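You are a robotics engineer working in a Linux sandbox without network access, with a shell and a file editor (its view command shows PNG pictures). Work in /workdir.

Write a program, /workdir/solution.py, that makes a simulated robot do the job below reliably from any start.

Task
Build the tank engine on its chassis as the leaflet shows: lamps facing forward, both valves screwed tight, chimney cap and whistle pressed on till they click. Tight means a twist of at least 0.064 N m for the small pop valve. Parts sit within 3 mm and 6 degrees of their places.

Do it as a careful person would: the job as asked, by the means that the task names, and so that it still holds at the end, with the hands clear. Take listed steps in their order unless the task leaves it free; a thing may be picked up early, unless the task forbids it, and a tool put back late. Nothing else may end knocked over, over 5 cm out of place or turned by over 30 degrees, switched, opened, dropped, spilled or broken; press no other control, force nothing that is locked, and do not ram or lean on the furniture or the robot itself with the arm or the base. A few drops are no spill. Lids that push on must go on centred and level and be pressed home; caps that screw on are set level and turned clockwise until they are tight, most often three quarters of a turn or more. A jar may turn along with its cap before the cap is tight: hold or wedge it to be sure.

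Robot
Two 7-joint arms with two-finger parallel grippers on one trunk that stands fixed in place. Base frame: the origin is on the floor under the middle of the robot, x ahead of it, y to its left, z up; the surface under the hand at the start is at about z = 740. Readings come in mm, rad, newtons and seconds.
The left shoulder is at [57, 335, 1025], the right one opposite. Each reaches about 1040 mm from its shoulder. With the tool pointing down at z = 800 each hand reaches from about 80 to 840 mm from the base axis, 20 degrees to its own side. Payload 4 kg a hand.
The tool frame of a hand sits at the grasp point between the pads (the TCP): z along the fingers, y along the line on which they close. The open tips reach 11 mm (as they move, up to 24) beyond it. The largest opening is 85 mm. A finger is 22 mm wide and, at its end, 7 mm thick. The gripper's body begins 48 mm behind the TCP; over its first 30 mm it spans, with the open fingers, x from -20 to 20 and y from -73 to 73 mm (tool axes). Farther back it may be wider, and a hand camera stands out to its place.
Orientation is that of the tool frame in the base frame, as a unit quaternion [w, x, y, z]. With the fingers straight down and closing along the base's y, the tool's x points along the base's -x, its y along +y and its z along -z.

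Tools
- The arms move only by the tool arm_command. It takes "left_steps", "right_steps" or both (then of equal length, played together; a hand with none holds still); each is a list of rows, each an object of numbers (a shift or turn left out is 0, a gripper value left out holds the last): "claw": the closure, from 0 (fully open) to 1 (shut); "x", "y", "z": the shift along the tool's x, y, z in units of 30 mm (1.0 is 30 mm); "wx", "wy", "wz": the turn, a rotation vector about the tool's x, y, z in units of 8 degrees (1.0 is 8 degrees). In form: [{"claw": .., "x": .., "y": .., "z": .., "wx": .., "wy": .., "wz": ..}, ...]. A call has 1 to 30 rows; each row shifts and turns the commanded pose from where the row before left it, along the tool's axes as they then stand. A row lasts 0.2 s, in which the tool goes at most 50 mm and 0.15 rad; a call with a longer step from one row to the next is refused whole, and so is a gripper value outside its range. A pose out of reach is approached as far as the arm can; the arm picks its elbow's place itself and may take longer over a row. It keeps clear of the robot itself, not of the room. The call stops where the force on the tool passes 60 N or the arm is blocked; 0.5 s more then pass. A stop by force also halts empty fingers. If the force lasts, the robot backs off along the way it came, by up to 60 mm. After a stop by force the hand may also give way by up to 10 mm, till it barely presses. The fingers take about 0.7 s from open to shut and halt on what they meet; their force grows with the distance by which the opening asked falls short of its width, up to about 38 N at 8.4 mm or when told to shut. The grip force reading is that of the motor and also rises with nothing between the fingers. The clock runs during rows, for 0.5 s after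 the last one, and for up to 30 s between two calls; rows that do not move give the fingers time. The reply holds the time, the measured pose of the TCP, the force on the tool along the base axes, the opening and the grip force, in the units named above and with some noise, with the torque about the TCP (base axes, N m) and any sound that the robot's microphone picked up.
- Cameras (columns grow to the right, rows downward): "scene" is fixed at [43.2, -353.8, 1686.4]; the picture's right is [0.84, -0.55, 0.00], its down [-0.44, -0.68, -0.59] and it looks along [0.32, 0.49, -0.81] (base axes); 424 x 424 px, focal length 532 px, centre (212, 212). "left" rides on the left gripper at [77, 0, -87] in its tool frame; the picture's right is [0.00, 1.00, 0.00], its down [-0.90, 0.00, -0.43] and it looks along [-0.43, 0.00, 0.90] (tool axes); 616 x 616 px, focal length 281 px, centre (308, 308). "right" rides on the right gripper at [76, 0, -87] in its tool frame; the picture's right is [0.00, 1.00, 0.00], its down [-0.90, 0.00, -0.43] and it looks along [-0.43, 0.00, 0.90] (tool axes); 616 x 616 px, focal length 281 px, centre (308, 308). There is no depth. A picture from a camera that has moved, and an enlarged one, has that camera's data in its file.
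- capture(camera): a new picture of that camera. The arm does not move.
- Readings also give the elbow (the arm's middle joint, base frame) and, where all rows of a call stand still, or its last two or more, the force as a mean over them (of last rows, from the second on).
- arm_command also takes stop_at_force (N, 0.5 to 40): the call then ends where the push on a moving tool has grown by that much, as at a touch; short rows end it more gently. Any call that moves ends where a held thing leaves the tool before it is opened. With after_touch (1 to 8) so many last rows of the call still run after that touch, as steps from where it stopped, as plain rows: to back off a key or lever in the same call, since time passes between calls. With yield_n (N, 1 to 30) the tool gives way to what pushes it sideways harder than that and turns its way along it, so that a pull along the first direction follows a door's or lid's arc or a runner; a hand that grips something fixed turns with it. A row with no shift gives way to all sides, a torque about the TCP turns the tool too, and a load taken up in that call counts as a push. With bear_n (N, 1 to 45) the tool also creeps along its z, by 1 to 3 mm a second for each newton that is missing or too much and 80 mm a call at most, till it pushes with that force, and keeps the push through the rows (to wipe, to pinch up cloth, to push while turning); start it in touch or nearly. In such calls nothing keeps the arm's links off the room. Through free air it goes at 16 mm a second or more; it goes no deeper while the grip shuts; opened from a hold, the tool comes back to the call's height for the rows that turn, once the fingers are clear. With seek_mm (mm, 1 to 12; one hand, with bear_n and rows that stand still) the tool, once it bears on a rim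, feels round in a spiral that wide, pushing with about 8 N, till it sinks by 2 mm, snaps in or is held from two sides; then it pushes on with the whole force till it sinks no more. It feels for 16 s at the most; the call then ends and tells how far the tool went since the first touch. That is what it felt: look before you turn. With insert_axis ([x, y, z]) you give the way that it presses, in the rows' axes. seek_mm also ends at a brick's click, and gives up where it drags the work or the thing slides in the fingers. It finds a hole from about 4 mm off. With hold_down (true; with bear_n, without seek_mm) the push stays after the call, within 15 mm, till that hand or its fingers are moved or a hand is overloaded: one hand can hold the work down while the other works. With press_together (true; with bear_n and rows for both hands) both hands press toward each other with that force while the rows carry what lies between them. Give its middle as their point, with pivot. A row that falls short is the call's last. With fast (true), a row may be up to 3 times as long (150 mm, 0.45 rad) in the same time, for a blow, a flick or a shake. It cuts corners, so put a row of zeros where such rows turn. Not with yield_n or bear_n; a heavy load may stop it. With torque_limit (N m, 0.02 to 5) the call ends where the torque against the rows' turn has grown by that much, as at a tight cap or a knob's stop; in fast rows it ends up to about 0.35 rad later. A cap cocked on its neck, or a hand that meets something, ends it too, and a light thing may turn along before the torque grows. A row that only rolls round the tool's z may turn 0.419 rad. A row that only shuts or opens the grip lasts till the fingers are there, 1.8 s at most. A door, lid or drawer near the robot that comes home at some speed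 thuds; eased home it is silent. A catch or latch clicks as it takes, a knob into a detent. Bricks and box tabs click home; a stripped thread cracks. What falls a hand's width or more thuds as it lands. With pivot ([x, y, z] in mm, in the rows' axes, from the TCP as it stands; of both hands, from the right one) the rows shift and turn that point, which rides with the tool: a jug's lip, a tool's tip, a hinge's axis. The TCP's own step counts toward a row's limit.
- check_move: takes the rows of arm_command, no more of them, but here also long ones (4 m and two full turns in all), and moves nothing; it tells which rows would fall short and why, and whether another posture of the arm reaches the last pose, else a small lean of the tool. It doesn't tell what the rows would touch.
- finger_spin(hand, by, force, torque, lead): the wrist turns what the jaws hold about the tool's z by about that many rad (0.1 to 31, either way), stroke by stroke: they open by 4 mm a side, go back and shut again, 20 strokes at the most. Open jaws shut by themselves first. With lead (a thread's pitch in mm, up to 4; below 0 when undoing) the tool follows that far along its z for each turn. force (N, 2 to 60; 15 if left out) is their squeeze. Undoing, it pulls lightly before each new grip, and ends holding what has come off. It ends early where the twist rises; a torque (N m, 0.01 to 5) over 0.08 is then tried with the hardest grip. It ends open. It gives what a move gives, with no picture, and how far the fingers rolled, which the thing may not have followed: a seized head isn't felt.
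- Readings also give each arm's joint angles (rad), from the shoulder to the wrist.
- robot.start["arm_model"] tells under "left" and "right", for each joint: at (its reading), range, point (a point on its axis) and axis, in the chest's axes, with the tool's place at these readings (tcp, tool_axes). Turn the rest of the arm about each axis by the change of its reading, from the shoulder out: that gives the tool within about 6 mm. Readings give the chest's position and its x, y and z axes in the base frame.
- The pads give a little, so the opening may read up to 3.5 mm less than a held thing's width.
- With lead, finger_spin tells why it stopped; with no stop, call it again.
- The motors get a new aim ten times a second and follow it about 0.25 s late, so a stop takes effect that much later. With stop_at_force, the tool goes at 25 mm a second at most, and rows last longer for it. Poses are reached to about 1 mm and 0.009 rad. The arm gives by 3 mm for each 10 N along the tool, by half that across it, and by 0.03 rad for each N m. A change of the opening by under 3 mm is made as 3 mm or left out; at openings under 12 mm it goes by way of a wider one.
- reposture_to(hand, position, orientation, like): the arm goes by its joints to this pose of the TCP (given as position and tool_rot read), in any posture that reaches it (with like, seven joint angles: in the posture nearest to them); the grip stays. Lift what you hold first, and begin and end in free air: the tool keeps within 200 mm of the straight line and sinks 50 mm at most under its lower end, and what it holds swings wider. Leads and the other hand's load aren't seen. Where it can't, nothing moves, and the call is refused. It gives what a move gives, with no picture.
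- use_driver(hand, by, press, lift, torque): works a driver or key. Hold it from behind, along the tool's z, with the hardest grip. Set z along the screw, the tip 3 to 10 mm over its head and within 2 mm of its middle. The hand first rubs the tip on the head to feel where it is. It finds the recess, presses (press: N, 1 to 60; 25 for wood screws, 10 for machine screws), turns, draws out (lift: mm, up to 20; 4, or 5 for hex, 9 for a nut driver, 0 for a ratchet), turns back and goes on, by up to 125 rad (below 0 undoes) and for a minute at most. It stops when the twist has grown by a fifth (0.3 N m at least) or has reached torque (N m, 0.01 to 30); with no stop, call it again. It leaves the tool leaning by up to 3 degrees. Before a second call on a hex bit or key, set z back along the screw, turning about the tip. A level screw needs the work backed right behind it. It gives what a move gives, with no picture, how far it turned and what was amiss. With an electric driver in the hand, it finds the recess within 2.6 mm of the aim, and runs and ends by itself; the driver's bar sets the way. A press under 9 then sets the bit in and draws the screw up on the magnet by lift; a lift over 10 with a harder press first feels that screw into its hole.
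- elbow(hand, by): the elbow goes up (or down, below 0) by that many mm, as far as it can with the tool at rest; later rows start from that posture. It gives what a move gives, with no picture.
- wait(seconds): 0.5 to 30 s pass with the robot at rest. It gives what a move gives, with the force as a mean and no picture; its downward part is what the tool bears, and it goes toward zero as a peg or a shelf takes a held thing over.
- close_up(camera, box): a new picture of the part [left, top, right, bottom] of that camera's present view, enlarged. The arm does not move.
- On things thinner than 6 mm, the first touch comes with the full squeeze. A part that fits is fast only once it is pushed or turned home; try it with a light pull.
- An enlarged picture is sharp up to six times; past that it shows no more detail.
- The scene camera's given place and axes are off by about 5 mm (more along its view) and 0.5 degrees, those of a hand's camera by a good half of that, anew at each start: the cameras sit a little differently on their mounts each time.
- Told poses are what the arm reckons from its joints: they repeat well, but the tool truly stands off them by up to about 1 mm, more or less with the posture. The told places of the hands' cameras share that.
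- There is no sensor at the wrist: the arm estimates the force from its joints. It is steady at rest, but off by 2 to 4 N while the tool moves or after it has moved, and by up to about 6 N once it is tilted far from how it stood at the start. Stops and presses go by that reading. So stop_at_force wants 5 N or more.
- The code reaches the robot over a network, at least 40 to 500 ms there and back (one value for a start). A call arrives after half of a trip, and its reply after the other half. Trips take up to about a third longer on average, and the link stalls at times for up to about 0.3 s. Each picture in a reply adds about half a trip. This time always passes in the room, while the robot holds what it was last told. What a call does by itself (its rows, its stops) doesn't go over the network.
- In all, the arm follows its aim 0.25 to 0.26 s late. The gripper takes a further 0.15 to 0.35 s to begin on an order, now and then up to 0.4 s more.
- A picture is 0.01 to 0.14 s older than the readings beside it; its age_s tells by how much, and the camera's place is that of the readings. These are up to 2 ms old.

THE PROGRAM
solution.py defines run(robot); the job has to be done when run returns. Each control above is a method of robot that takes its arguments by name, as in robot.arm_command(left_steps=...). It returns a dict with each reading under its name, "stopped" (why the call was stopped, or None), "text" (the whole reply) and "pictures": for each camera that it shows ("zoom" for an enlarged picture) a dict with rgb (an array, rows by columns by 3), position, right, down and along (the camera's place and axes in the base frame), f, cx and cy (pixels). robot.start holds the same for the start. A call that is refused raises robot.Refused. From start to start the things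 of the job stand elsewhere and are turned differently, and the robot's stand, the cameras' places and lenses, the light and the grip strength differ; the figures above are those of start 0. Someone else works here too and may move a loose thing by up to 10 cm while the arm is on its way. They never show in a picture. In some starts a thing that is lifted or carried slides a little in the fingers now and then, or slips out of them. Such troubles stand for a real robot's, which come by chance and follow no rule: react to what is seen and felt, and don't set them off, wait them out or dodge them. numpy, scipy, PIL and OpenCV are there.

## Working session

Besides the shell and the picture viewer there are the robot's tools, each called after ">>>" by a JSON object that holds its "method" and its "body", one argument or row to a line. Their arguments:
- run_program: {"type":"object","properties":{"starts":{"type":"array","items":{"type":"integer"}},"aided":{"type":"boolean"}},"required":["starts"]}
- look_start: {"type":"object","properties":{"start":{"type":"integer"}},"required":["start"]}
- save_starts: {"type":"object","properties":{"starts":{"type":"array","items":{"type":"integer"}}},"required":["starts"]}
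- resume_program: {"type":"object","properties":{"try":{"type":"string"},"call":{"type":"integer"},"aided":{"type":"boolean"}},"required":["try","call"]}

Start 0 reads:
time_s: 0.0
left_position: [457.0, 294.4, 1033.8]
left_tool_rot: [0.001, -0.001, 1.0, -0.001]
left_wrist_force: [0.0, 0.0, 0.0]
left_moment: [0.0, 0.0, 0.0]
left_finger_gap: 85.1
left_grasp_force: 0.1
left_joint angles: [-0.513, 0.332, -0.813, 1.611, 0.248, 1.304, 2.803]
left_elbow: [172.0, 402.0, 1424.1]
right_position: [531.6, -110.3, 1020.9]
right_tool_rot: [0.0, -0.001, 1.0, -0.001]
right_wrist_force: [0.0, 0.0, 0.0]
right_moment: [0.0, 0.0, 0.0]
right_finger_gap: 85.1
right_grasp_force: 0.1
right_joint angles: [0.094, 0.606, -0.641, 1.215, 0.353, 1.429, 2.449]
right_elbow: [295.9, -314.1, 1372.9]
chest position: [0.1, 0.1, 1024.9]
chest axes: [[1.0, 0.0004, 0.0], [-0.0004, 1.0, 0.0], [0.0, 0.0, 1.0]]
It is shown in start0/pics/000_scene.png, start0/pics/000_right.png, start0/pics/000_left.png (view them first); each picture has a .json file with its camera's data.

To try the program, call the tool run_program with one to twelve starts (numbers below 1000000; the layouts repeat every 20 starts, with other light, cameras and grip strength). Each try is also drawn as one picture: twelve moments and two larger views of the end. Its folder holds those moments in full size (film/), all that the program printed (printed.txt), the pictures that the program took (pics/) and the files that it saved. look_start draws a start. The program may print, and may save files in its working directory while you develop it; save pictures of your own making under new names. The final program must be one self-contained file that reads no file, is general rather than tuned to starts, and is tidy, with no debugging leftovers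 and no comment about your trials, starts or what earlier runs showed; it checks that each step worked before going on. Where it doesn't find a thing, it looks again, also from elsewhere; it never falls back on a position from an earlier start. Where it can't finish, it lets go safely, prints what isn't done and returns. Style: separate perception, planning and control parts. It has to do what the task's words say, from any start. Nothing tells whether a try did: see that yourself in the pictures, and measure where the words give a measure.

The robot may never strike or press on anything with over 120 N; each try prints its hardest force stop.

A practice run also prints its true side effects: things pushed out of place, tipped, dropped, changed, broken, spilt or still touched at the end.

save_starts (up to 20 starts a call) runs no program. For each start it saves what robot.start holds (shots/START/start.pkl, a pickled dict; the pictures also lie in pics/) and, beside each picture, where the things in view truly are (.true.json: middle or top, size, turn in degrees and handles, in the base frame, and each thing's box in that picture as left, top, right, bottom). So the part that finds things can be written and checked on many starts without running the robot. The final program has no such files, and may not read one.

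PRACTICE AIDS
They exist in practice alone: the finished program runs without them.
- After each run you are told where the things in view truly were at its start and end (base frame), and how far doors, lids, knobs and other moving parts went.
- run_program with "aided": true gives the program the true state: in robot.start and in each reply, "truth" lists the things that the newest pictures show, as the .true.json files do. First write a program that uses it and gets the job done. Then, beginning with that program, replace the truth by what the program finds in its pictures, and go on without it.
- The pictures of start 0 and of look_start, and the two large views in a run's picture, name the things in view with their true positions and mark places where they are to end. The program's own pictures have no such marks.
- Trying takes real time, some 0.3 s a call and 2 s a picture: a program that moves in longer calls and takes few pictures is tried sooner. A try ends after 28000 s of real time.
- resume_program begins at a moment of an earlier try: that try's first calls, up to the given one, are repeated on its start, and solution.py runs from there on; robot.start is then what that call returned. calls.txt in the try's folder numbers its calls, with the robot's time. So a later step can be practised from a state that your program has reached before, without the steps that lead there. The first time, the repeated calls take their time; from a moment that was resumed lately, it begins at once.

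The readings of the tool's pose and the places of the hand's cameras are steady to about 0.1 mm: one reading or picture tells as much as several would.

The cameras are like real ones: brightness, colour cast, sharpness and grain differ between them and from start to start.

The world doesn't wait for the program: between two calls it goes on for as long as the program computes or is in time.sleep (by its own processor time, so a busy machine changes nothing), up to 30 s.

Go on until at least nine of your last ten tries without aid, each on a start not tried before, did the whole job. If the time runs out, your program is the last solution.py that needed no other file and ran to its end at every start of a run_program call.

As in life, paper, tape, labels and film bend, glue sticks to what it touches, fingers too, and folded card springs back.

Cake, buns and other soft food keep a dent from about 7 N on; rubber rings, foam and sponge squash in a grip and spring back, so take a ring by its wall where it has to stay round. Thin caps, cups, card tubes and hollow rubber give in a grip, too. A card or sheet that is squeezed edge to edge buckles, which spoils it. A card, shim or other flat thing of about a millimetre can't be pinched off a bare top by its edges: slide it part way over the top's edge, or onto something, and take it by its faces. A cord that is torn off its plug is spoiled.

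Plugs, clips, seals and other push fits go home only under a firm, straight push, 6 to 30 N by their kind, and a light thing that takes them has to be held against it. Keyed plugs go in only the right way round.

```bash
cd /workdir; ls -laR . | head -50; for f in start0/pics/*.json; do echo $f; cat $f; echo; done; nproc; free -g; python3 -V
```

```text
.:
total 16
drwxr-xr-x  4 agent agent 4096 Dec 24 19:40 .
drwxr-xr-x 22 root  root  4096 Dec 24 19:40 ..
drwxr-xr-x  2 agent agent 4096 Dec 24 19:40 pics
drwxr-xr-x  3 agent agent 4096 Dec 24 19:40 start0

./pics:
total 8
drwxr-xr-x 2 agent agent 4096 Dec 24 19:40 .
drwxr-xr-x 4 agent agent 4096 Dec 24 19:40 ..

./start0:
total 12
drwxr-xr-x 3 agent agent 4096 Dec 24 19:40 .
drwxr-xr-x 4 agent agent 4096 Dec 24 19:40 ..
drwxr-xr-x 2 agent agent 4096 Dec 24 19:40 pics

./start0/pics:
total 1268
drwxr-xr-x 2 agent agent   4096 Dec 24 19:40 .
drwxr-xr-x 3 agent agent   4096 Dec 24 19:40 ..
-rw-r--r-- 1 agent agent    194 Jan  1  1970 000_left.json
-rw-r--r-- 1 agent agent 513265 Jan  1  1970 000_left.png
-rw-r--r-- 1 agent agent    195 Jan  1  1970 000_right.json
-rw-r--r-- 1 agent agent 460051 Jan  1  1970 000_right.png
-rw-r--r-- 1 agent agent    193 Jan  1  1970 000_scene.json
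-rw-r--r-- 1 agent agent 298409 Jan  1  1970 000_scene.png
start0/pics/000_left.json
{"position": [380.4, 293.9, 1120.4], "right": [-0.0014, 1.0, -0.0001], "down": [0.9018, 0.0013, 0.4322], "along": [0.4322, 0.0006, -0.9018], "f": 281.4, "cx": 308.0, "cy": 308.0, "age_s": 0.047}
start0/pics/000_right.json
{"position": [455.9, -109.8, 1107.6], "right": [-0.0014, 1.0, -0.0004], "down": [0.9027, 0.0014, 0.4303], "along": [0.4303, 0.0003, -0.9027], "f": 281.4, "cx": 308.0, "cy": 308.0, "age_s": 0.025}
start0/pics/000_scene.json
{"position": [43.2, -353.8, 1686.4], "right": [0.8365, -0.548, 0.0], "down": [-0.4439, -0.6775, -0.5864], "along": [0.3214, 0.4905, -0.81], "f": 532.2, "cx": 212.0, "cy": 212.0, "age_s": 0.034}
2
               total        used        free      shared  buff/cache   available
Mem:               3           0           3           0           0           3
Swap:              0           0           0
Python 3.13.15
```

View /workdir/start0/pics/000_scene.png

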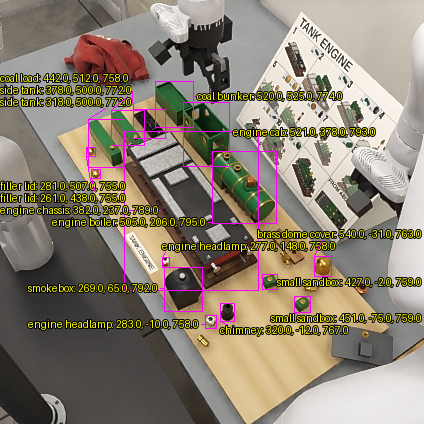

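View /workdir/start0/pics/000_right.png

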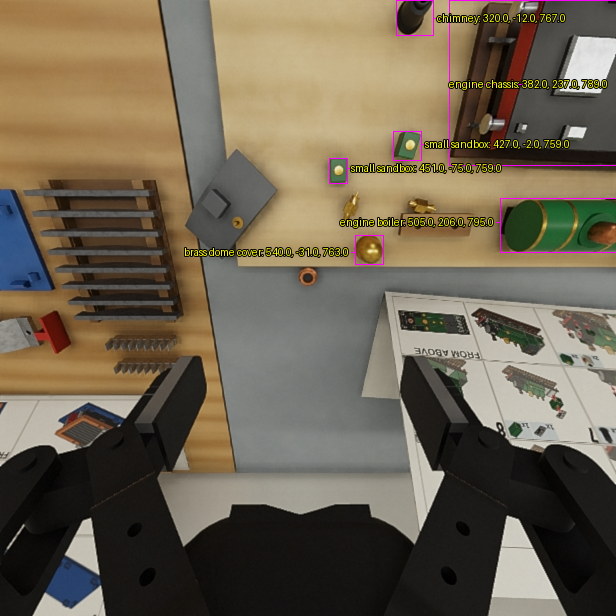

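View /workdir/start0/pics/000_left.png

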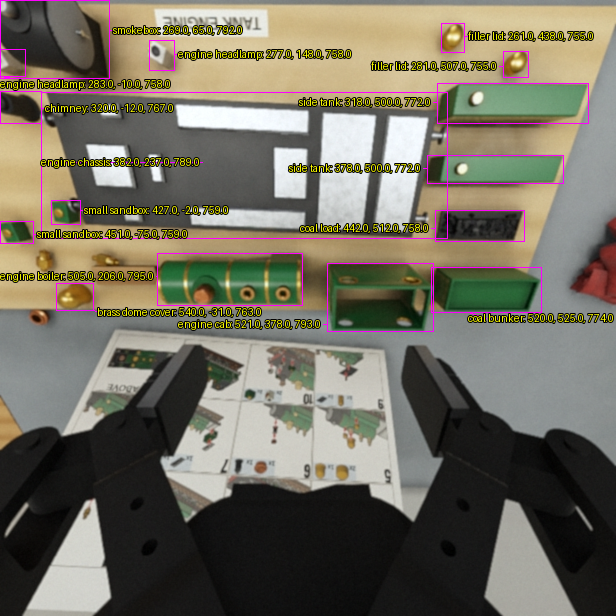

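>>> {"method": "save_starts", "body": {
  "starts": [0,1,2,3,4,5,6,7,8,9,10,11,12,13,14,15,16,17,18,19]
}}

```text
shots/0: start.pkl, pics/000_scene.true.json, pics/000_right.true.json, pics/000_left.true.json
shots/1: start.pkl, pics/000_scene.true.json, pics/000_right.true.json, pics/000_left.true.json
shots/2: start.pkl, pics/000_scene.true.json, pics/000_right.true.json, pics/000_left.true.json
shots/3: start.pkl, pics/000_scene.true.json, pics/000_right.true.json, pics/000_left.true.json
shots/4: start.pkl, pics/000_scene.true.json, pics/000_right.true.json, pics/000_left.true.json
shots/5: start.pkl, pics/000_scene.true.json, pics/000_right.true.json, pics/000_left.true.json
shots/6: start.pkl, pics/000_scene.true.json, pics/000_right.true.json, pics/000_left.true.json
shots/7: start.pkl, pics/000_scene.true.json, pics/000_right.true.json, pics/000_left.true.json
shots/8: start.pkl, pics/000_scene.true.json, pics/000_right.true.json, pics/000_left.true.json
shots/9: start.pkl, pics/000_scene.true.json, pics/000_right.true.json, pics/000_left.true.json
shots/10: start.pkl, pics/000_scene.true.json, pics/000_right.true.json, pics/000_left.true.json
shots/11: start.pkl, pics/000_scene.true.json, pics/000_right.true.json, pics/000_left.true.json
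shots/12: start.pkl, pics/000_scene.true.json, pics/000_right.true.json, pics/000_left.true.json
shots/13: start.pkl, pics/000_scene.true.json, pics/000_right.true.json, pics/000_left.true.json
shots/14: start.pkl, pics/000_scene.true.json, pics/000_right.true.json, pics/000_left.true.json
shots/15: start.pkl, pics/000_scene.true.json, pics/000_right.true.json, pics/000_left.true.json
shots/16: start.pkl, pics/000_scene.true.json, pics/000_right.true.json, pics/000_left.true.json
shots/17: start.pkl, pics/000_scene.true.json, pics/000_right.true.json, pics/000_left.true.json
shots/18: start.pkl, pics/000_scene.true.json, pics/000_right.true.json, pics/000_left.true.json
shots/19: start.pkl, pics/000_scene.true.json, pics/000_right.true.json, pics/000_left.true.json
```

```bash
cd /workdir; ls -R shots/0; cat shots/0/pics/000_scene.true.json; echo; python3 -c "
import pickle
s=pickle.load(open('shots/0/start.pkl','rb'))
for k,v in s.items():
    if k=='pictures':
        for c,p in v.items(): print(c,{a:(b if a!='rgb' else b.shape) for a,b in p.items()})
    else: print(k,v)
"; pip list 2>/dev/null
```

```text
shots/0:
pics
start.pkl

shots/0/pics:
000_left.json
000_left.png
000_left.true.json
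000_right.json
000_right.png
000_right.true.json
000_scene.json
000_scene.png
000_scene.true.json
{"time_s": 0.0, "things": [{"name": "engine chassis", "centre": [382.0, 237.0, 789.0], "size": [373.0, 124.0, 80.0], "yaw": -92.0, "tilt": 0, "foot_top_z": [749.0, 829.0], "box": [124, 131, 258, 290]}, {"name": "side tank", "centre": [318.0, 500.0, 772.0], "size": [124.0, 26.0, 47.0], "yaw": -90.0, "tilt": 0, "foot_top_z": [749.0, 796.0], "box": [88, 119, 123, 167]}, {"name": "filler lid", "centre": [281.0, 507.0, 755.0], "size": [18.0, 18.0, 12.0], "yaw": 27.0, "tilt": 0, "foot_top_z": [749.0, 761.0], "box": [86, 147, 95, 156]}, {"name": "small sandbox", "centre": [451.0, -75.0, 759.0], "size": [24.0, 18.0, 20.0], "yaw": -178.0, "tilt": 0, "foot_top_z": [749.0, 769.0], "box": [294, 296, 310, 312]}, {"name": "engine headlamp", "centre": [283.0, -10.0, 758.0], "size": [14.0, 14.0, 19.0], "yaw": -73.0, "tilt": 0, "foot_top_z": [749.0, 768.0], "box": [205, 315, 216, 328]}, {"name": "side tank", "centre": [378.0, 500.0, 772.0], "size": [124.0, 26.0, 47.0], "yaw": -90.0, "tilt": 0, "foot_top_z": [749.0, 796.0], "box": [111, 110, 144, 145]}, {"name": "filler lid", "centre": [261.0, 438.0, 755.0], "size": [18.0, 18.0, 12.0], "yaw": -39.0, "tilt": 0, "foot_top_z": [749.0, 761.0], "box": [91, 169, 100, 178]}, {"name": "small sandbox", "centre": [427.0, -2.0, 759.0], "size": [24.0, 18.0, 20.0], "yaw": 169.0, "tilt": 0, "foot_top_z": [749.0, 769.0], "box": [262, 274, 277, 289]}, {"name": "engine headlamp", "centre": [277.0, 148.0, 758.0], "size": [14.0, 14.0, 19.0], "yaw": -118.0, "tilt": 0, "foot_top_z": [749.0, 768.0], "box": [162, 257, 169, 267]}, {"name": "smokebox", "centre": [269.0, 65.0, 792.0], "size": [47.0, 58.0, 86.0], "yaw": 84.0, "tilt": 0, "foot_top_z": [749.0, 835.0], "box":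 [164, 267, 202, 311]}, {"name": "engine boiler", "centre": [505.0, 206.0, 795.0], "size": [163.0, 54.0, 92.0], "yaw": -90.0, "tilt": 0, "foot_top_z": [749.0, 841.0], "box": [212, 151, 276, 223]}, {"name": "chimney", "centre": [320.0, -12.0, 767.0], "size": [20.0, 20.0, 36.0], "yaw": -54.0, "tilt": 0, "foot_top_z": [749.0, 785.0], "box": [220, 303, 234, 321]}, {"name": "brass dome cover", "centre": [540.0, -31.0, 763.0], "size": [29.0, 29.0, 29.0], "yaw": 34.0, "tilt": 0, "foot_top_z": [749.0, 778.0], "box": [314, 256, 331, 276]}, {"name": "coal bunker", "centre": [520.0, 525.0, 774.0], "size": [44.0, 108.0, 50.0], "yaw": 0.0, "tilt": 0, "foot_top_z": [749.0, 799.0], "box": [155, 81, 193, 127]}, {"name": "coal load", "centre": [442.0, 512.0, 758.0], "size": [37.0, 101.0, 19.0], "yaw": 0.0, "tilt": 0, "foot_top_z": [749.0, 768.0], "box": [133, 109, 165, 138]}, {"name": "engine cab", "centre": [521.0, 378.0, 793.0], "size": [56.0, 108.0, 88.0], "yaw": 0.0, "tilt": 0, "foot_top_z": [749.0, 837.0], "box": [183, 102, 229, 166]}]}
stopped None
text time_s: 0.0
left_position: [457.0, 294.4, 1033.8]
left_tool_rot: [0.001, -0.001, 1.0, -0.001]
left_wrist_force: [0.0, 0.0, 0.0]
left_moment: [0.0, 0.0, 0.0]
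left_finger_gap: 85.1
left_grasp_force: 0.1
left_joint angles: [-0.513, 0.332, -0.813, 1.611, 0.248, 1.304, 2.803]
left_elbow: [172.0, 402.0, 1424.1]
right_position: [531.6, -110.3, 1020.9]
right_tool_rot: [0.0, -0.001, 1.0, -0.001]
right_wrist_force: [0.0, 0.0, 0.0]
right_moment: [0.0, 0.0, 0.0]
right_finger_gap: 85.1
right_grasp_force: 0.1
right_joint angles: [0.094, 0.606, -0.641, 1.215, 0.353, 1.429, 2.449]
right_elbow: [295.9, -314.1, 1372.9]
chest position: [0.1, 0.1, 1024.9]
chest axes: [[1.0, 0.0004, 0.0], [-0.0004, 1.0, 0.0], [0.0, 0.0, 1.0]]
time_s 0.0
left_position [457.0, 294.4, 1033.8]
left_tool_rot [0.001, -0.001, 1.0, -0.001]
left_wrist_force [0.0, 0.0, 0.0]
left_moment [0.0, 0.0, 0.0]
left_finger_gap 85.1
left_grasp_force 0.1
left_joint angles [-0.513, 0.332, -0.813, 1.611, 0.248, 1.304, 2.803]
left_elbow [172.0, 402.0, 1424.1]
right_position [531.6, -110.3, 1020.9]
right_tool_rot [0.0, -0.001, 1.0, -0.001]
right_wrist_force [0.0, 0.0, 0.0]
right_moment [0.0, 0.0, 0.0]
right_finger_gap 85.1
right_grasp_force 0.1
right_joint angles [0.094, 0.606, -0.641, 1.215, 0.353, 1.429, 2.449]
right_elbow [295.9, -314.1, 1372.9]
chest position [0.1, 0.1, 1024.9]
chest axes [[1.0, 0.0004, 0.0], [-0.0004, 1.0, 0.0], [0.0, 0.0, 1.0]]
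scene {'position': array([  43.2, -353.8, 1686.4]), 'right': array([ 0.8365, -0.548 ,  0.    ]), 'down': array([-0.4439, -0.6775, -0.5864]), 'along': array([ 0.3214,  0.4905, -0.81  ]), 'f': 532.2, 'cx': 212.0, 'cy': 212.0, 'age_s': 0.034, 'rgb': (424, 424, 3)}
right {'position': array([ 455.9, -109.8, 1107.6]), 'right': array([-1.4e-03,  1.0e+00, -4.0e-04]), 'down': array([0.9027, 0.0014, 0.4303]), 'along': array([ 4.303e-01,  3.000e-04, -9.027e-01]), 'f': 281.4, 'cx': 308.0, 'cy': 308.0, 'age_s': 0.025, 'rgb': (616, 616, 3)}
left {'position': array([ 380.4,  293.9, 1120.4]), 'right': array([-1.4e-03,  1.0e+00, -1.0e-04]), 'down': array([0.9018, 0.0013, 0.4322]), 'along': array([ 4.322e-01,  6.000e-04, -9.018e-01]), 'f': 281.4, 'cx': 308.0, 'cy': 308.0, 'age_s': 0.047, 'rgb': (616, 616, 3)}
arm_model {'left': {'at': [-0.5133, 0.33161, -0.81297, 1.61129, 0.24731, 1.30324, 2.80265], 'range': [[-3.05433, 3.05433], [-2.19911, 2.19911], [-3.05433, 3.05433], [0.03491, 2.53073], [-3.05433, 3.05433], [-2.04204, 2.04204], [-3.05433, 3.05433]], 'point': [[60.0, 330.0, -128.4], [57.4, 334.7, 0.0], [113.9, 373.9, 198.9], [171.9, 401.5, 399.3], [360.0, 328.9, 346.3], [456.4, 294.8, 318.5], [456.8, 294.5, 151.1]], 'axis': [[0.0, 0.0, -1.0], [-0.491, 0.8712, 0.0], [0.2836, 0.1599, 0.9455], [0.2608, 0.936, -0.2365], [0.9105, -0.3199, -0.2619], [0.3314, 0.9435, -0.0002], [0.0023, -0.001, -1.0]], 'slides': [False, False, False, False, False, False, False], 'tcp': [457.1, 294.3, 9.0], 'tool_axes': [[-1.0, -0.0011, -0.0023], [-0.0011, 1.0, -0.0011], [0.0023, -0.001, -1.0]]}, 'right': {'at': [0.09355, 0.6065, -0.64019, 1.21457, 0.35203, 1.42908, 2.44852], 'range': [[-3.05433, 3.05433], [-2.19911, 2.19911], [-3.05433, 3.05433], [0.03491, 2.53073], [-3.05433, 3.05433], [-2.04204, 2.04204], [-3.05433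, 3.05433]], 'point': [[60.0, -330.0, -128.4], [60.5, -335.4, 0.0], [180.5, -330.5, 172.9], [296.3, -314.5, 347.9], [451.2, -177.6, 320.5], [531.6, -110.3, 305.4], [531.5, -110.4, 138.0]], 'axis': [[0.0, 0.0, 1.0], [-0.0935, 0.9956, 0.0], [-0.5675, -0.0533, -0.8216], [-0.5636, 0.7526, 0.3405], [-0.7605, -0.6337, 0.142], [-0.6403, 0.7682, -0.0009], [-0.0001, 0.0011, 1.0]], 'slides': [False, False, False, False, False, False, False], 'tcp': [531.5, -110.5, -4.1], 'tool_axes': [[-1.0, -0.0018, -0.0001], [-0.0018, 1.0, -0.0011], [0.0001, -0.0011, -1.0]]}}
```

```bash
cd /workdir; mkdir -p view; python3 -c "
import pickle, numpy as np
from PIL import Image
for cam,sz in [('scene',424),('left',424),('right',424)]:
  for part in range(2):
    ims=[]
    for i in range(part*10,part*10+10):
        s=pickle.load(open(f'shots/{i}/start.pkl','rb'))
        ims.append(np.array(Image.fromarray(s['pictures'][cam]['rgb']).resize((sz,sz))))
    ims+= [np.zeros_like(ims[0])]*2
    m=np.vstack([np.hstack(ims[r*4:r*4+4]) for r in range(3)])
    Image.fromarray(m).save(f'view/m_{cam}_{part}.png')
"
python3 -c "
import json,pickle
for i in range(20):
    s=pickle.load(open(f'shots/{i}/start.pkl','rb'))
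    print(i,s['left_position'],s['right_position'],s['pictures']['scene']['position'],s['pictures']['scene']['f'],s['pictures']['left']['f'],s['pictures']['left']['rgb'].shape, s['chest position'])
    d={}
    for c in ['scene','left','right']:
        for t in json.load(open(f'shots/{i}/pics/000_{c}.true.json'))['things']:
            d[(t['name'],tuple(t['centre']))]=t
    for k in sorted(d): print('    ',k[0],k[1],d[k]['size'],d[k]['yaw'],d[k]['tilt'],d[k]['foot_top_z'], {a:b for a,b in d[k].items() if a not in ('name','centre','size','yaw','tilt','foot_top_z','box')} or '')
" > view/truth.txt; head -75 view/truth.txt; grep -v '^ ' view/truth.txt
```

```text
0 [457.0, 294.4, 1033.8] [531.6, -110.3, 1020.9] [  43.2 -353.8 1686.4] 532.2 281.4 (616, 616, 3) [0.1, 0.1, 1024.9]
     brass dome cover (540.0, -31.0, 763.0) [29.0, 29.0, 29.0] 34.0 0 [749.0, 778.0] 
     chimney (320.0, -12.0, 767.0) [20.0, 20.0, 36.0] -54.0 0 [749.0, 785.0] 
     coal bunker (520.0, 525.0, 774.0) [44.0, 108.0, 50.0] 0.0 0 [749.0, 799.0] 
     coal load (442.0, 512.0, 758.0) [37.0, 101.0, 19.0] 0.0 0 [749.0, 768.0] 
     engine boiler (505.0, 206.0, 795.0) [163.0, 54.0, 92.0] -90.0 0 [749.0, 841.0] 
     engine cab (521.0, 378.0, 793.0) [56.0, 108.0, 88.0] 0.0 0 [749.0, 837.0] 
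     engine chassis (382.0, 237.0, 789.0) [373.0, 124.0, 80.0] -92.0 0 [749.0, 829.0] 
     engine headlamp (277.0, 148.0, 758.0) [14.0, 14.0, 19.0] -118.0 0 [749.0, 768.0] 
     engine headlamp (283.0, -10.0, 758.0) [14.0, 14.0, 19.0] -73.0 0 [749.0, 768.0] 
     filler lid (261.0, 438.0, 755.0) [18.0, 18.0, 12.0] -39.0 0 [749.0, 761.0] 
     filler lid (281.0, 507.0, 755.0) [18.0, 18.0, 12.0] 27.0 0 [749.0, 761.0] 
     side tank (318.0, 500.0, 772.0) [124.0, 26.0, 47.0] -90.0 0 [749.0, 796.0] 
     side tank (378.0, 500.0, 772.0) [124.0, 26.0, 47.0] -90.0 0 [749.0, 796.0] 
     small sandbox (427.0, -2.0, 759.0) [24.0, 18.0, 20.0] 169.0 0 [749.0, 769.0] 
     small sandbox (451.0, -75.0, 759.0) [24.0, 18.0, 20.0] -178.0 0 [749.0, 769.0] 
     smokebox (269.0, 65.0, 792.0) [47.0, 58.0, 86.0] 84.0 0 [749.0, 835.0] 
1 [405.3, 216.9, 1113.0] [435.7, -147.4, 1055.0] [ 105.1  680.7 1600.1] 468.4 281.4 (616, 616, 3) [-0.3, 0.1, 1024.8]
     brass dome cover (564.0, 8.0, 763.0) [29.0, 29.0, 29.0] -48.0 0 [749.0, 778.0] 
     chimney (473.0, -16.0, 767.0) [20.0, 20.0, 36.0] -27.0 0 [749.0, 785.0] 
     coal bunker (620.0, 525.0, 774.0) [44.0, 108.0, 50.0] 0.0 0 [749.0, 799.0] 
     coal load (524.0, 504.0, 758.0) [37.0, 101.0, 19.0] -1.0 0 [749.0, 768.0] 
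     engine boiler (605.0, 206.0, 795.0) [163.0, 54.0, 92.0] -90.0 0 [749.0, 841.0] 
     engine cab (621.0, 378.0, 793.0) [56.0, 108.0, 88.0] 0.0 0 [749.0, 837.0] 
     engine chassis (465.0, 200.0, 789.0) [373.0, 124.0, 80.0] -90.0 0 [749.0, 829.0] 
     engine headlamp (371.0, 42.0, 758.0) [14.0, 14.0, 19.0] -47.0 0 [749.0, 768.0] 
     engine headlamp (380.0, 96.0, 758.0) [14.0, 14.0, 19.0] 128.0 0 [749.0, 768.0] 
     filler lid (364.0, 530.0, 755.0) [18.0, 18.0, 12.0] -90.0 0 [749.0, 761.0] 
     filler lid (375.0, 451.0, 755.0) [18.0, 18.0, 12.0] -137.0 0 [749.0, 761.0] 
     side tank (418.0, 500.0, 772.0) [124.0, 26.0, 47.0] -90.0 0 [749.0, 796.0] 
     side tank (478.0, 500.0, 772.0) [124.0, 26.0, 47.0] -90.0 0 [749.0, 796.0] 
     small sandbox (415.0, -100.0, 759.0) [24.0, 18.0, 20.0] -90.0 0 [749.0, 769.0] 
     small sandbox (450.0, -60.0, 759.0) [24.0, 18.0, 20.0] -87.0 0 [749.0, 769.0] 
     smokebox (579.0, -58.0, 792.0) [47.0, 58.0, 86.0] 100.0 0 [749.0, 835.0] 
2 [476.9, 261.0, 1066.6] [436.2, -144.6, 1097.8] [ 220.4  796.7 1593.8] 419.1 281.4 (616, 616, 3) [0.0, -0.0, 1024.9]
     brass dome cover (539.0, -122.0, 763.0) [29.0, 29.0, 29.0] 146.0 0 [749.0, 778.0] 
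     chimney (263.0, 88.0, 767.0) [20.0, 20.0, 36.0] 130.0 0 [749.0, 785.0] 
     coal bunker (529.0, 517.0, 774.0) [44.0, 108.0, 50.0] -154.0 0 [749.0, 799.0] 
     coal load (442.0, 512.0, 758.0) [37.0, 101.0, 19.0] 0.0 0 [749.0, 768.0] 
     engine boiler (505.0, 206.0, 795.0) [163.0, 54.0, 92.0] -90.0 0 [749.0, 841.0] 
     engine cab (521.0, 378.0, 793.0) [56.0, 108.0, 88.0] 0.0 0 [749.0, 837.0] 
     engine chassis (365.0, 200.0, 789.0) [373.0, 124.0, 80.0] -90.0 0 [749.0, 829.0] 
     engine headlamp (261.0, 6.0, 758.0) [14.0, 14.0, 19.0] 10.0 0 [749.0, 768.0] 
     engine headlamp (392.0, -101.0, 758.0) [14.0, 14.0, 19.0] -95.0 0 [749.0, 768.0] 
     filler lid (270.0, 525.0, 755.0) [18.0, 18.0, 12.0] -128.0 0 [749.0, 761.0] 
     filler lid (277.0, 482.0, 755.0) [18.0, 18.0, 12.0] 75.0 0 [749.0, 761.0] 
     side tank (318.0, 500.0, 772.0) [124.0, 26.0, 47.0] -90.0 0 [749.0, 796.0] 
     side tank (409.0, 418.0, 772.0) [124.0, 26.0, 47.0] -4.0 0 [749.0, 796.0] 
     small sandbox (279.0, -38.0, 759.0) [24.0, 18.0, 20.0] -168.0 0 [749.0, 769.0] 
     small sandbox (336.0, -114.0, 759.0) [24.0, 18.0, 20.0] -101.0 0 [749.0, 769.0] 
     smokebox (398.0, -37.0, 792.0) [47.0, 58.0, 86.0] -117.0 0 [749.0, 835.0] 
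3 [470.9, 271.1, 1070.7] [504.0, -203.0, 1045.8] [  92.7  716.1 1576.6] 463.7 281.4 (616, 616, 3) [0.0, 0.0, 1024.9]
     brass dome cover (508.0, -51.0, 763.0) [29.0, 29.0, 29.0] -26.0 0 [749.0, 778.0] 
     chimney (412.0, -25.0, 767.0) [20.0, 20.0, 36.0] 170.0 0 [749.0, 785.0] 
     coal bunker (620.0, 575.0, 774.0) [44.0, 108.0, 50.0] 0.0 0 [749.0, 799.0] 
     coal load (545.0, 580.0, 758.0) [37.0, 101.0, 19.0] 167.0 0 [749.0, 768.0] 
     engine boiler (612.0, 256.0, 795.0) [163.0, 54.0, 92.0] -69.0 0 [749.0, 841.0] 
     engine cab (621.0, 428.0, 793.0) [56.0, 108.0, 88.0] 0.0 0 [749.0, 837.0] 
     engine chassis (465.0, 250.0, 789.0) [373.0, 124.0, 80.0] -90.0 0 [749.0, 829.0] 
     engine headlamp (558.0, 45.0, 758.0) [14.0, 14.0, 19.0] -23.0 0 [749.0, 768.0] 
     engine headlamp (628.0, -4.0, 758.0) [14.0, 14.0, 19.0] 27.0 0 [749.0, 768.0] 
     filler lid (360.0, 484.0, 755.0) [18.0, 18.0, 12.0] -148.0 0 [749.0, 761.0] 
     filler lid (549.0, 497.0, 755.0) [18.0, 18.0, 12.0] -135.0 0 [749.0, 761.0] 
     side tank (418.0, 550.0, 772.0) [124.0, 26.0, 47.0] -90.0 0 [749.0, 796.0] 
     side tank (478.0, 550.0, 772.0) [124.0, 26.0, 47.0] -90.0 0 [749.0, 796.0] 
     small sandbox (376.0, 169.0, 759.0) [24.0, 18.0, 20.0] -63.0 0 [749.0, 769.0] 
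     small sandbox (414.0, 26.0, 759.0) [24.0, 18.0, 20.0] 124.0 0 [749.0, 769.0] 
     smokebox (570.0, -4.0, 792.0) [47.0, 58.0, 86.0] -90.0 0 [749.0, 835.0] 
4 [463.9, 283.7, 1042.3] [442.7, -122.2, 1045.6] [  91.1 1008.  1182.4] 496.8 281.4 (616, 616, 3) [-0.1, -0.1, 1024.7]
     brass dome cover (635.0, -52.0, 763.0) [29.0, 29.0, 29.0] 124.0 0 [749.0, 778.0] 
     chimney (601.0, -98.0, 767.0) [20.0, 20.0, 36.0] -114.0 0 [749.0, 785.0] 
     coal bunker (620.0, 525.0, 774.0) [44.0, 108.0, 50.0] 0.0 0 [749.0, 799.0] 
     coal load (542.0, 512.0, 758.0) [37.0, 101.0, 19.0] 0.0 0 [749.0, 768.0] 
     engine boiler (576.0, 223.0, 795.0) [163.0, 54.0, 92.0] -89.0 0 [749.0, 841.0] 
     engine cab (625.0, 391.0, 793.0) [56.0, 108.0, 88.0] 103.0 0 [749.0, 837.0] 
0 [457.0, 294.4, 1033.8] [531.6, -110.3, 1020.9] [  43.2 -353.8 1686.4] 532.2 281.4 (616, 616, 3) [0.1, 0.1, 1024.9]
1 [405.3, 216.9, 1113.0] [435.7, -147.4, 1055.0] [ 105.1  680.7 1600.1] 468.4 281.4 (616, 616, 3) [-0.3, 0.1, 1024.8]
2 [476.9, 261.0, 1066.6] [436.2, -144.6, 1097.8] [ 220.4  796.7 1593.8] 419.1 281.4 (616, 616, 3) [0.0, -0.0, 1024.9]
3 [470.9, 271.1, 1070.7] [504.0, -203.0, 1045.8] [  92.7  716.1 1576.6] 463.7 281.4 (616, 616, 3) [0.0, 0.0, 1024.9]
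4 [463.9, 283.7, 1042.3] [442.7, -122.2, 1045.6] [  91.1 1008.  1182.4] 496.8 281.4 (616, 616, 3) [-0.1, -0.1, 1024.7]
5 [439.0, 135.9, 1095.8] [493.5, -228.5, 1065.1] [-106.4 -331.8 1522.6] 438.8 281.4 (616, 616, 3) [0.0, -0.2, 1024.8]
6 [523.1, 147.6, 1030.7] [463.3, -284.7, 1075.1] [ 121.   -63.5 1796.7] 414.1 281.4 (616, 616, 3) [-0.1, -0.1, 1024.7]
7 [439.9, 132.8, 1084.5] [429.8, -163.8, 1112.9] [ 313.6 -730.3 1236.7] 424.8 281.4 (616, 616, 3) [0.1, 0.1, 1024.9]
8 [450.5, 95.8, 1096.7] [480.3, -254.4, 1044.2] [   3.2 -329.6 1627.1] 542.2 281.4 (616, 616, 3) [0.0, -0.0, 1024.8]
9 [416.8, 193.9, 1111.7] [513.8, -176.5, 1031.2] [ 377.5  998.9 1402.7] 470.0 281.4 (616, 616, 3) [-0.1, 0.1, 1024.8]
10 [540.6, 57.1, 1062.1] [447.7, -309.4, 1046.4] [  53.1 -369.7 1690. ] 447.8 281.4 (616, 616, 3) [-0.0, -0.0, 1024.8]
11 [495.1, 225.2, 1031.9] [522.8, -146.1, 1032.0] [ 215.9   64.2 1867.5] 464.4 281.4 (616, 616, 3) [0.2, 0.0, 1025.0]
12 [441.8, 129.2, 1074.5] [473.5, -266.5, 1024.1] [ 143.4  690.3 1575. ] 452.9 281.4 (616, 616, 3) [-0.0, 0.1, 1024.7]
13 [503.9, 204.1, 1035.7] [501.5, -288.5, 1041.7] [ 141.7  824.  1454.1] 459.8 281.4 (616, 616, 3) [0.1, -0.0, 1024.9]
14 [476.4, 262.7, 1093.2] [436.1, -146.1, 1056.3] [ 225.6 1172.7 1748.3] 582.5 281.4 (616, 616, 3) [0.0, 0.1, 1024.6]
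15 [422.4, 181.3, 1075.0] [478.0, -257.1, 1040.4] [  82.8 -293.3 1703.1] 451.6 281.4 (616, 616, 3) [-0.1, 0.1, 1024.7]
16 [427.4, 336.2, 1101.6] [450.9, -86.5, 1026.7] [  88.6 -157.3 1671.2] 456.9 281.4 (616, 616, 3) [-0.1, 0.1, 1024.8]
17 [424.5, 176.3, 1108.8] [424.8, -175.9, 1119.3] [ 302.7  819.  1602.1] 423.3 281.4 (616, 616, 3) [0.1, -0.0, 1024.7]
18 [408.3, 213.5, 1112.8] [504.5, -202.5, 1034.2] [ 111.1  776.3 1576.1] 417.5 281.4 (616, 616, 3) [-0.1, 0.1, 1024.9]
19 [464.4, 281.8, 1024.5] [431.0, -159.8, 1124.8] [ 409.3 -883.  1687.3] 582.5 281.4 (616, 616, 3) [-0.0, 0.2, 1024.8]
```

View /workdir/view/m_scene_0.png

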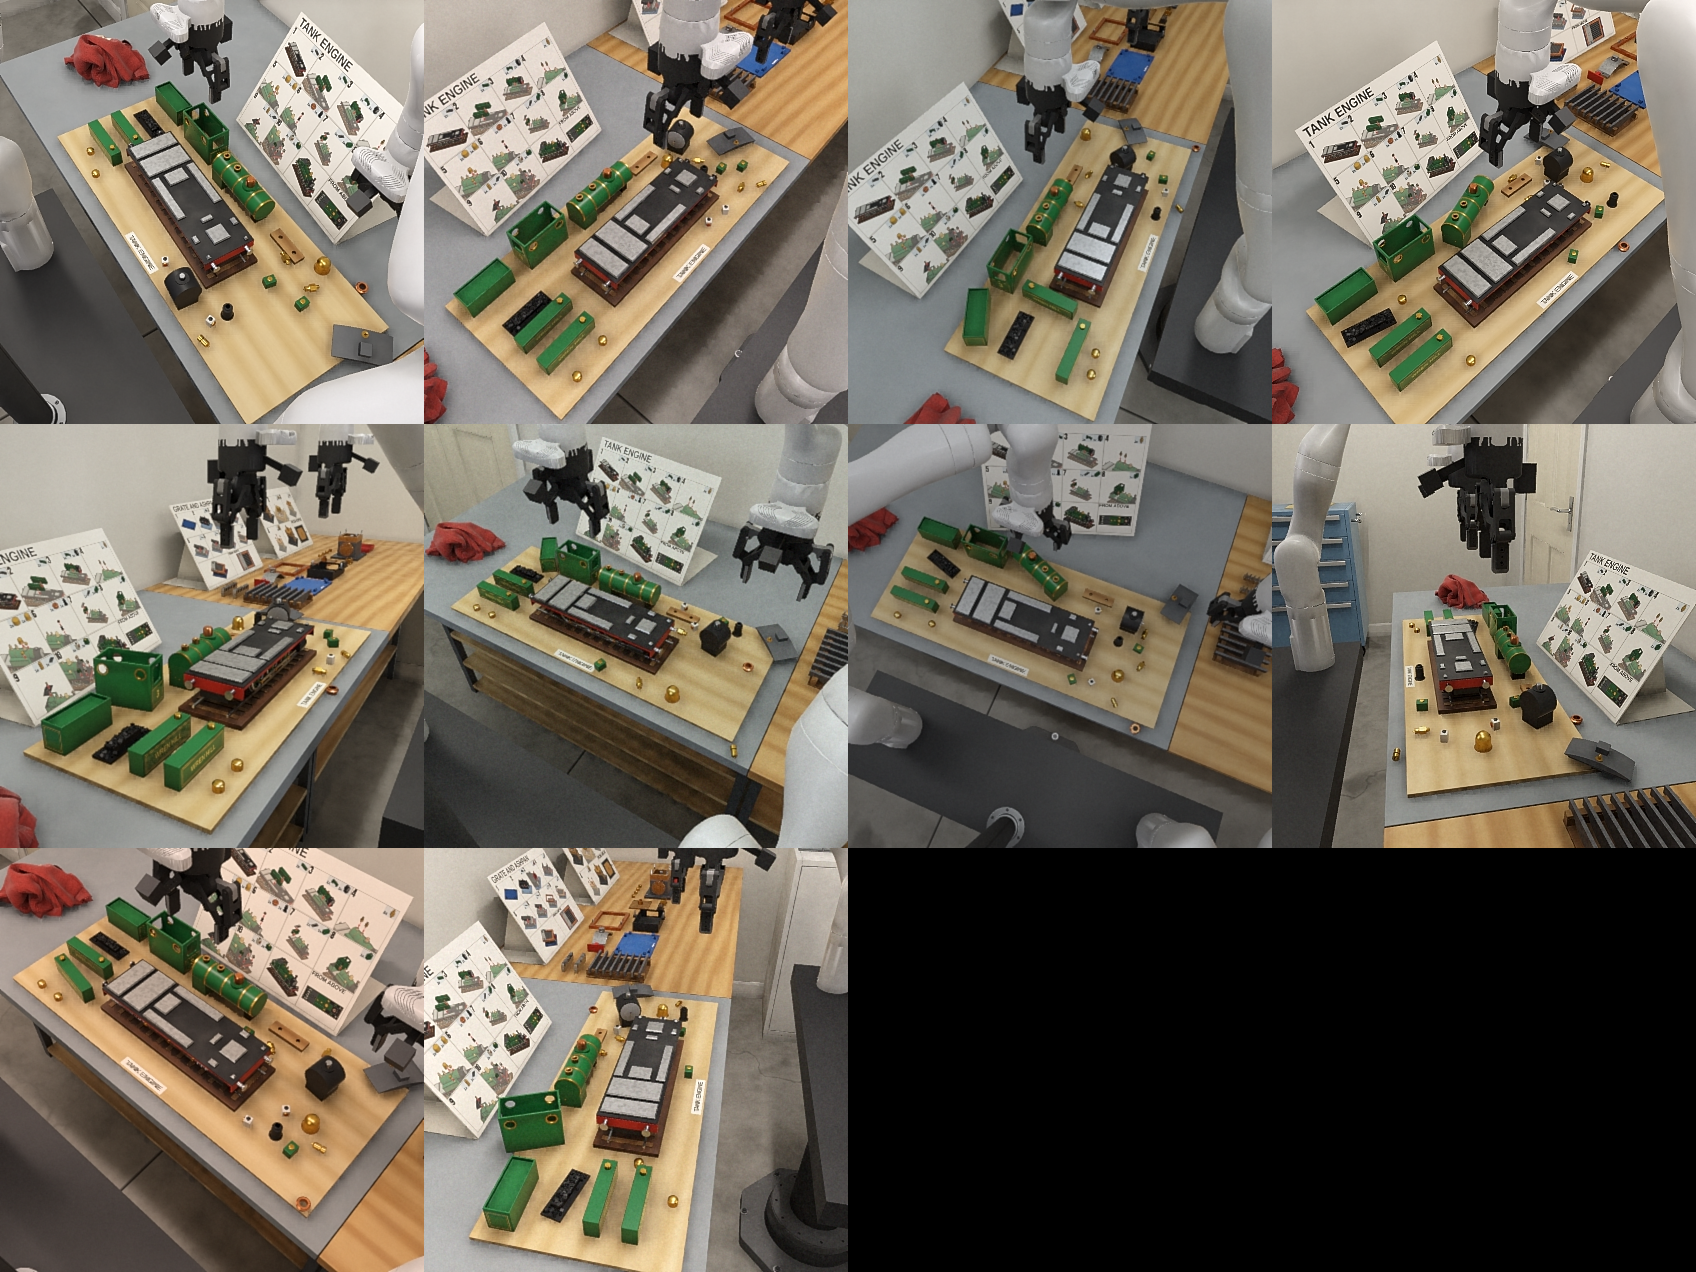

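View /workdir/view/m_scene_1.png

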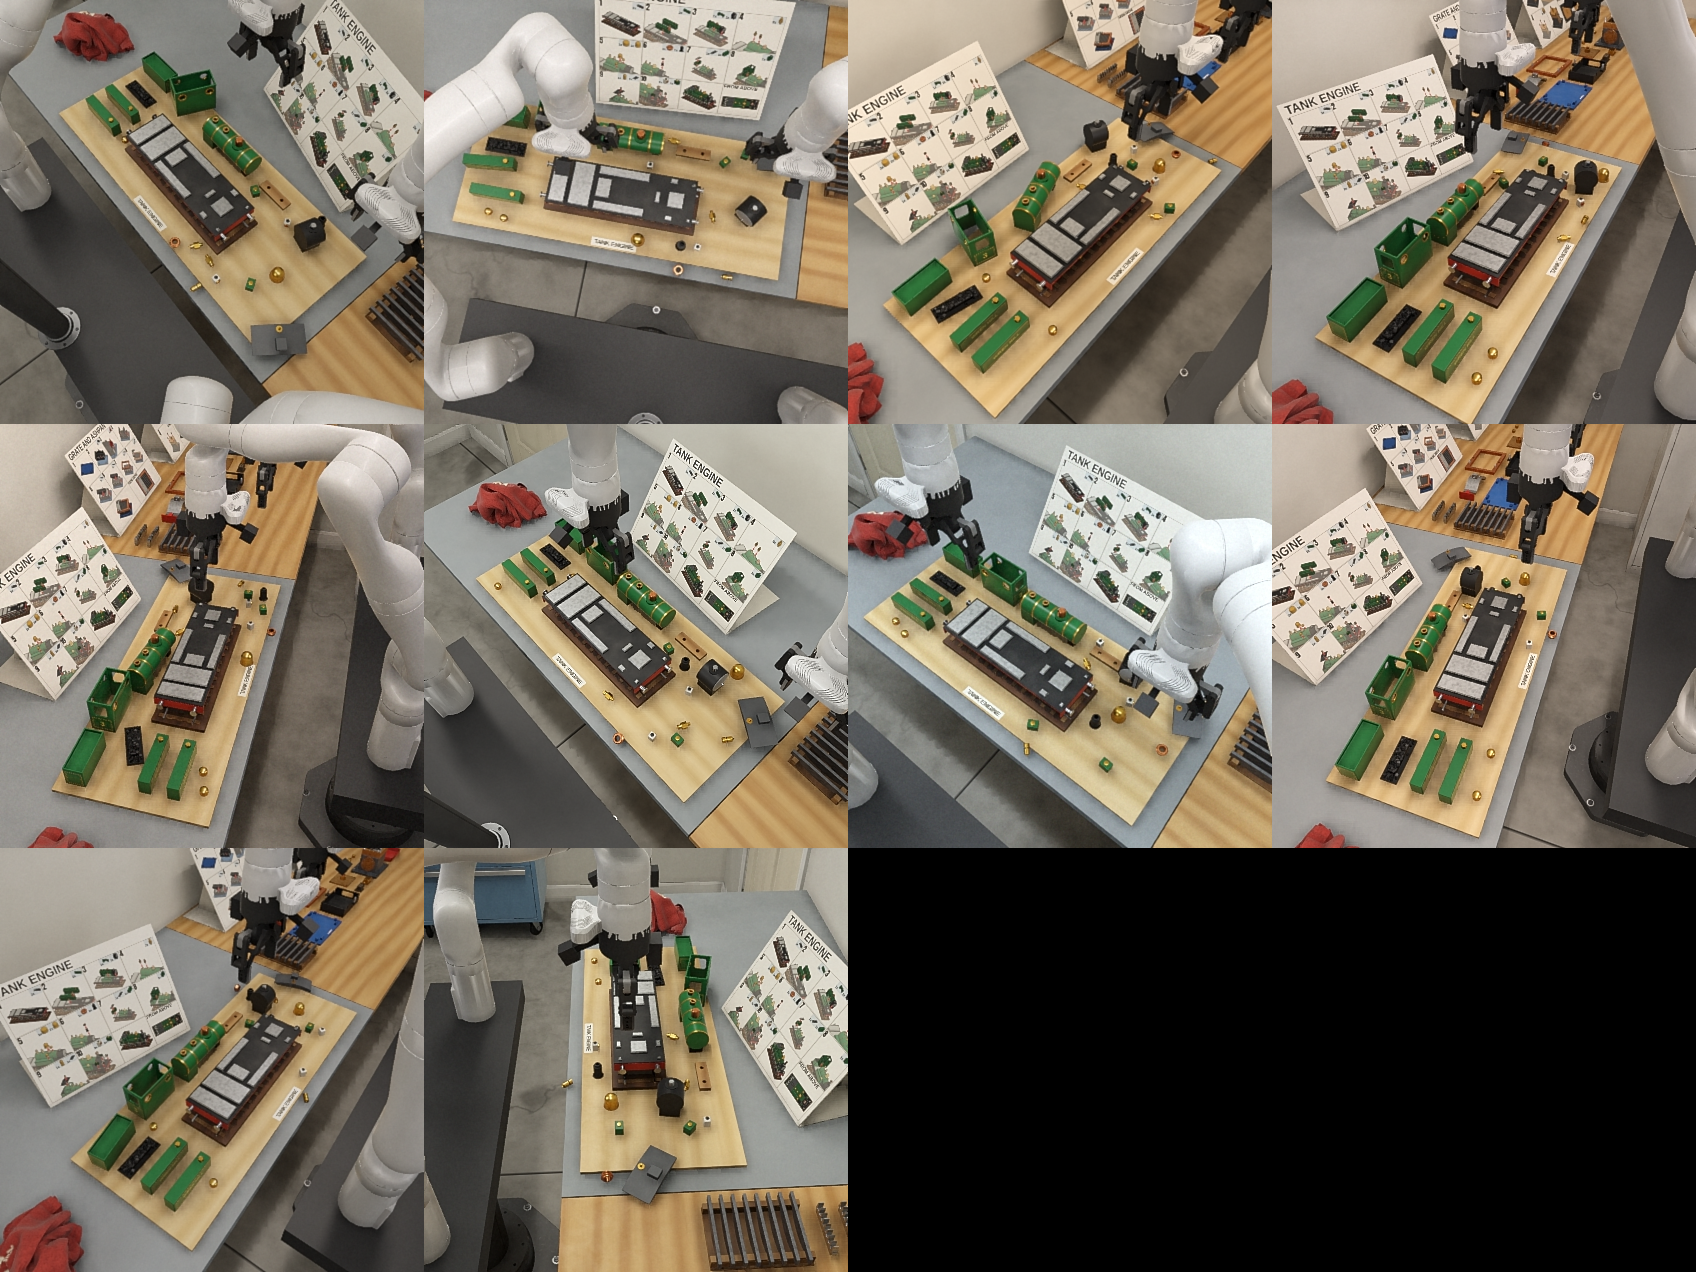

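```bash
cd /workdir; mkdir -p dev; cat > dev/mini.py <<'EOF'
import numpy as np, math, pickle
from scipy.spatial.transform import Rotation as Rot
from PIL import Image

def quat_R(q):
    return Rot.from_quat([q[1],q[2],q[3],q[0]]).as_matrix()
def Rz(a): return Rot.from_euler('z',a,degrees=True).as_matrix()
def Ry(a): return Rot.from_euler('y',a,degrees=True).as_matrix()
def Rx(a): return Rot.from_euler('x',a,degrees=True).as_matrix()
DOWN=np.diag([-1.,1,-1])
class Bot:
    def __init__(s,robot):
        s.r=robot; s.last=robot.start
    def pose(s,h):
        return np.array(s.last[h+'_position'],float), quat_R(s.last[h+'_tool_rot'])
    def rows(s,p0,R0,p1,R1,step=45,ang=0.14,claw=None):
        rv=Rot.from_matrix(R0.T@R1).as_rotvec()
        n=max(1,int(math.ceil(max(np.linalg.norm(p1-p0)/step,np.linalg.norm(rv)/ang))))
        out=[];R=R0
        for i in range(n):
            d=R.T@((p1-p0)/n)/30; w=np.degrees(rv/n)/8
            row=dict(x=d[0],y=d[1],z=d[2],wx=w[0],wy=w[1],wz=w[2])
            if claw is not None: row['claw']=claw
            out.append({k:float(v) for k,v in row.items()}); R=R@Rot.from_rotvec(rv/n).as_matrix()
        return out
    def go(s,h,p,R,step=45,claw=None,**kw):
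        p0,R0=s.pose(h)
        rows=s.rows(p0,R0,np.array(p,float),R,step,claw=claw)
        while rows:
            s.last=s.r.arm_command(**{h+'_steps':rows[:30]},**kw); rows=rows[30:]
            if s.last['stopped']: print('stopped',s.last['stopped']); break
        return s.last
EOF
cat dev/mini.py > solution.py; cat >> solution.py <<'EOF'
def run(robot):
    b=Bot(robot)
    print(robot.start['text'])
    print(robot.start.get('truth'))
    r=b.go('left',[560,200,1060],Ry(-25)@DOWN)
    print(r['text']); print(r.keys(), r['pictures'].keys())
    r=robot.capture(camera='left'); print(r['text']); print(r.keys(), r['pictures'].keys())
    r=b.go('left',[480,200,1130],Rz(0)@Ry(-5)@DOWN)
    r=robot.capture(camera='left')
    for x in range(3):
        for y in range(3):
            r=robot.close_up(camera='left',box=[80+x*150,100+y*130,80+x*150+170,100+y*130+170])
    print(r['text']); print({k:(v if k!='rgb' else v.shape) for k,v in r['pictures']['zoom'].items()})
    r=robot.close_up(camera='scene',box=[230,0,424,250])
    print(r['text']); print({k:(v if k!='rgb' else v.shape) for k,v in r['pictures']['zoom'].items()})
EOF
```

```text
(no output)
```

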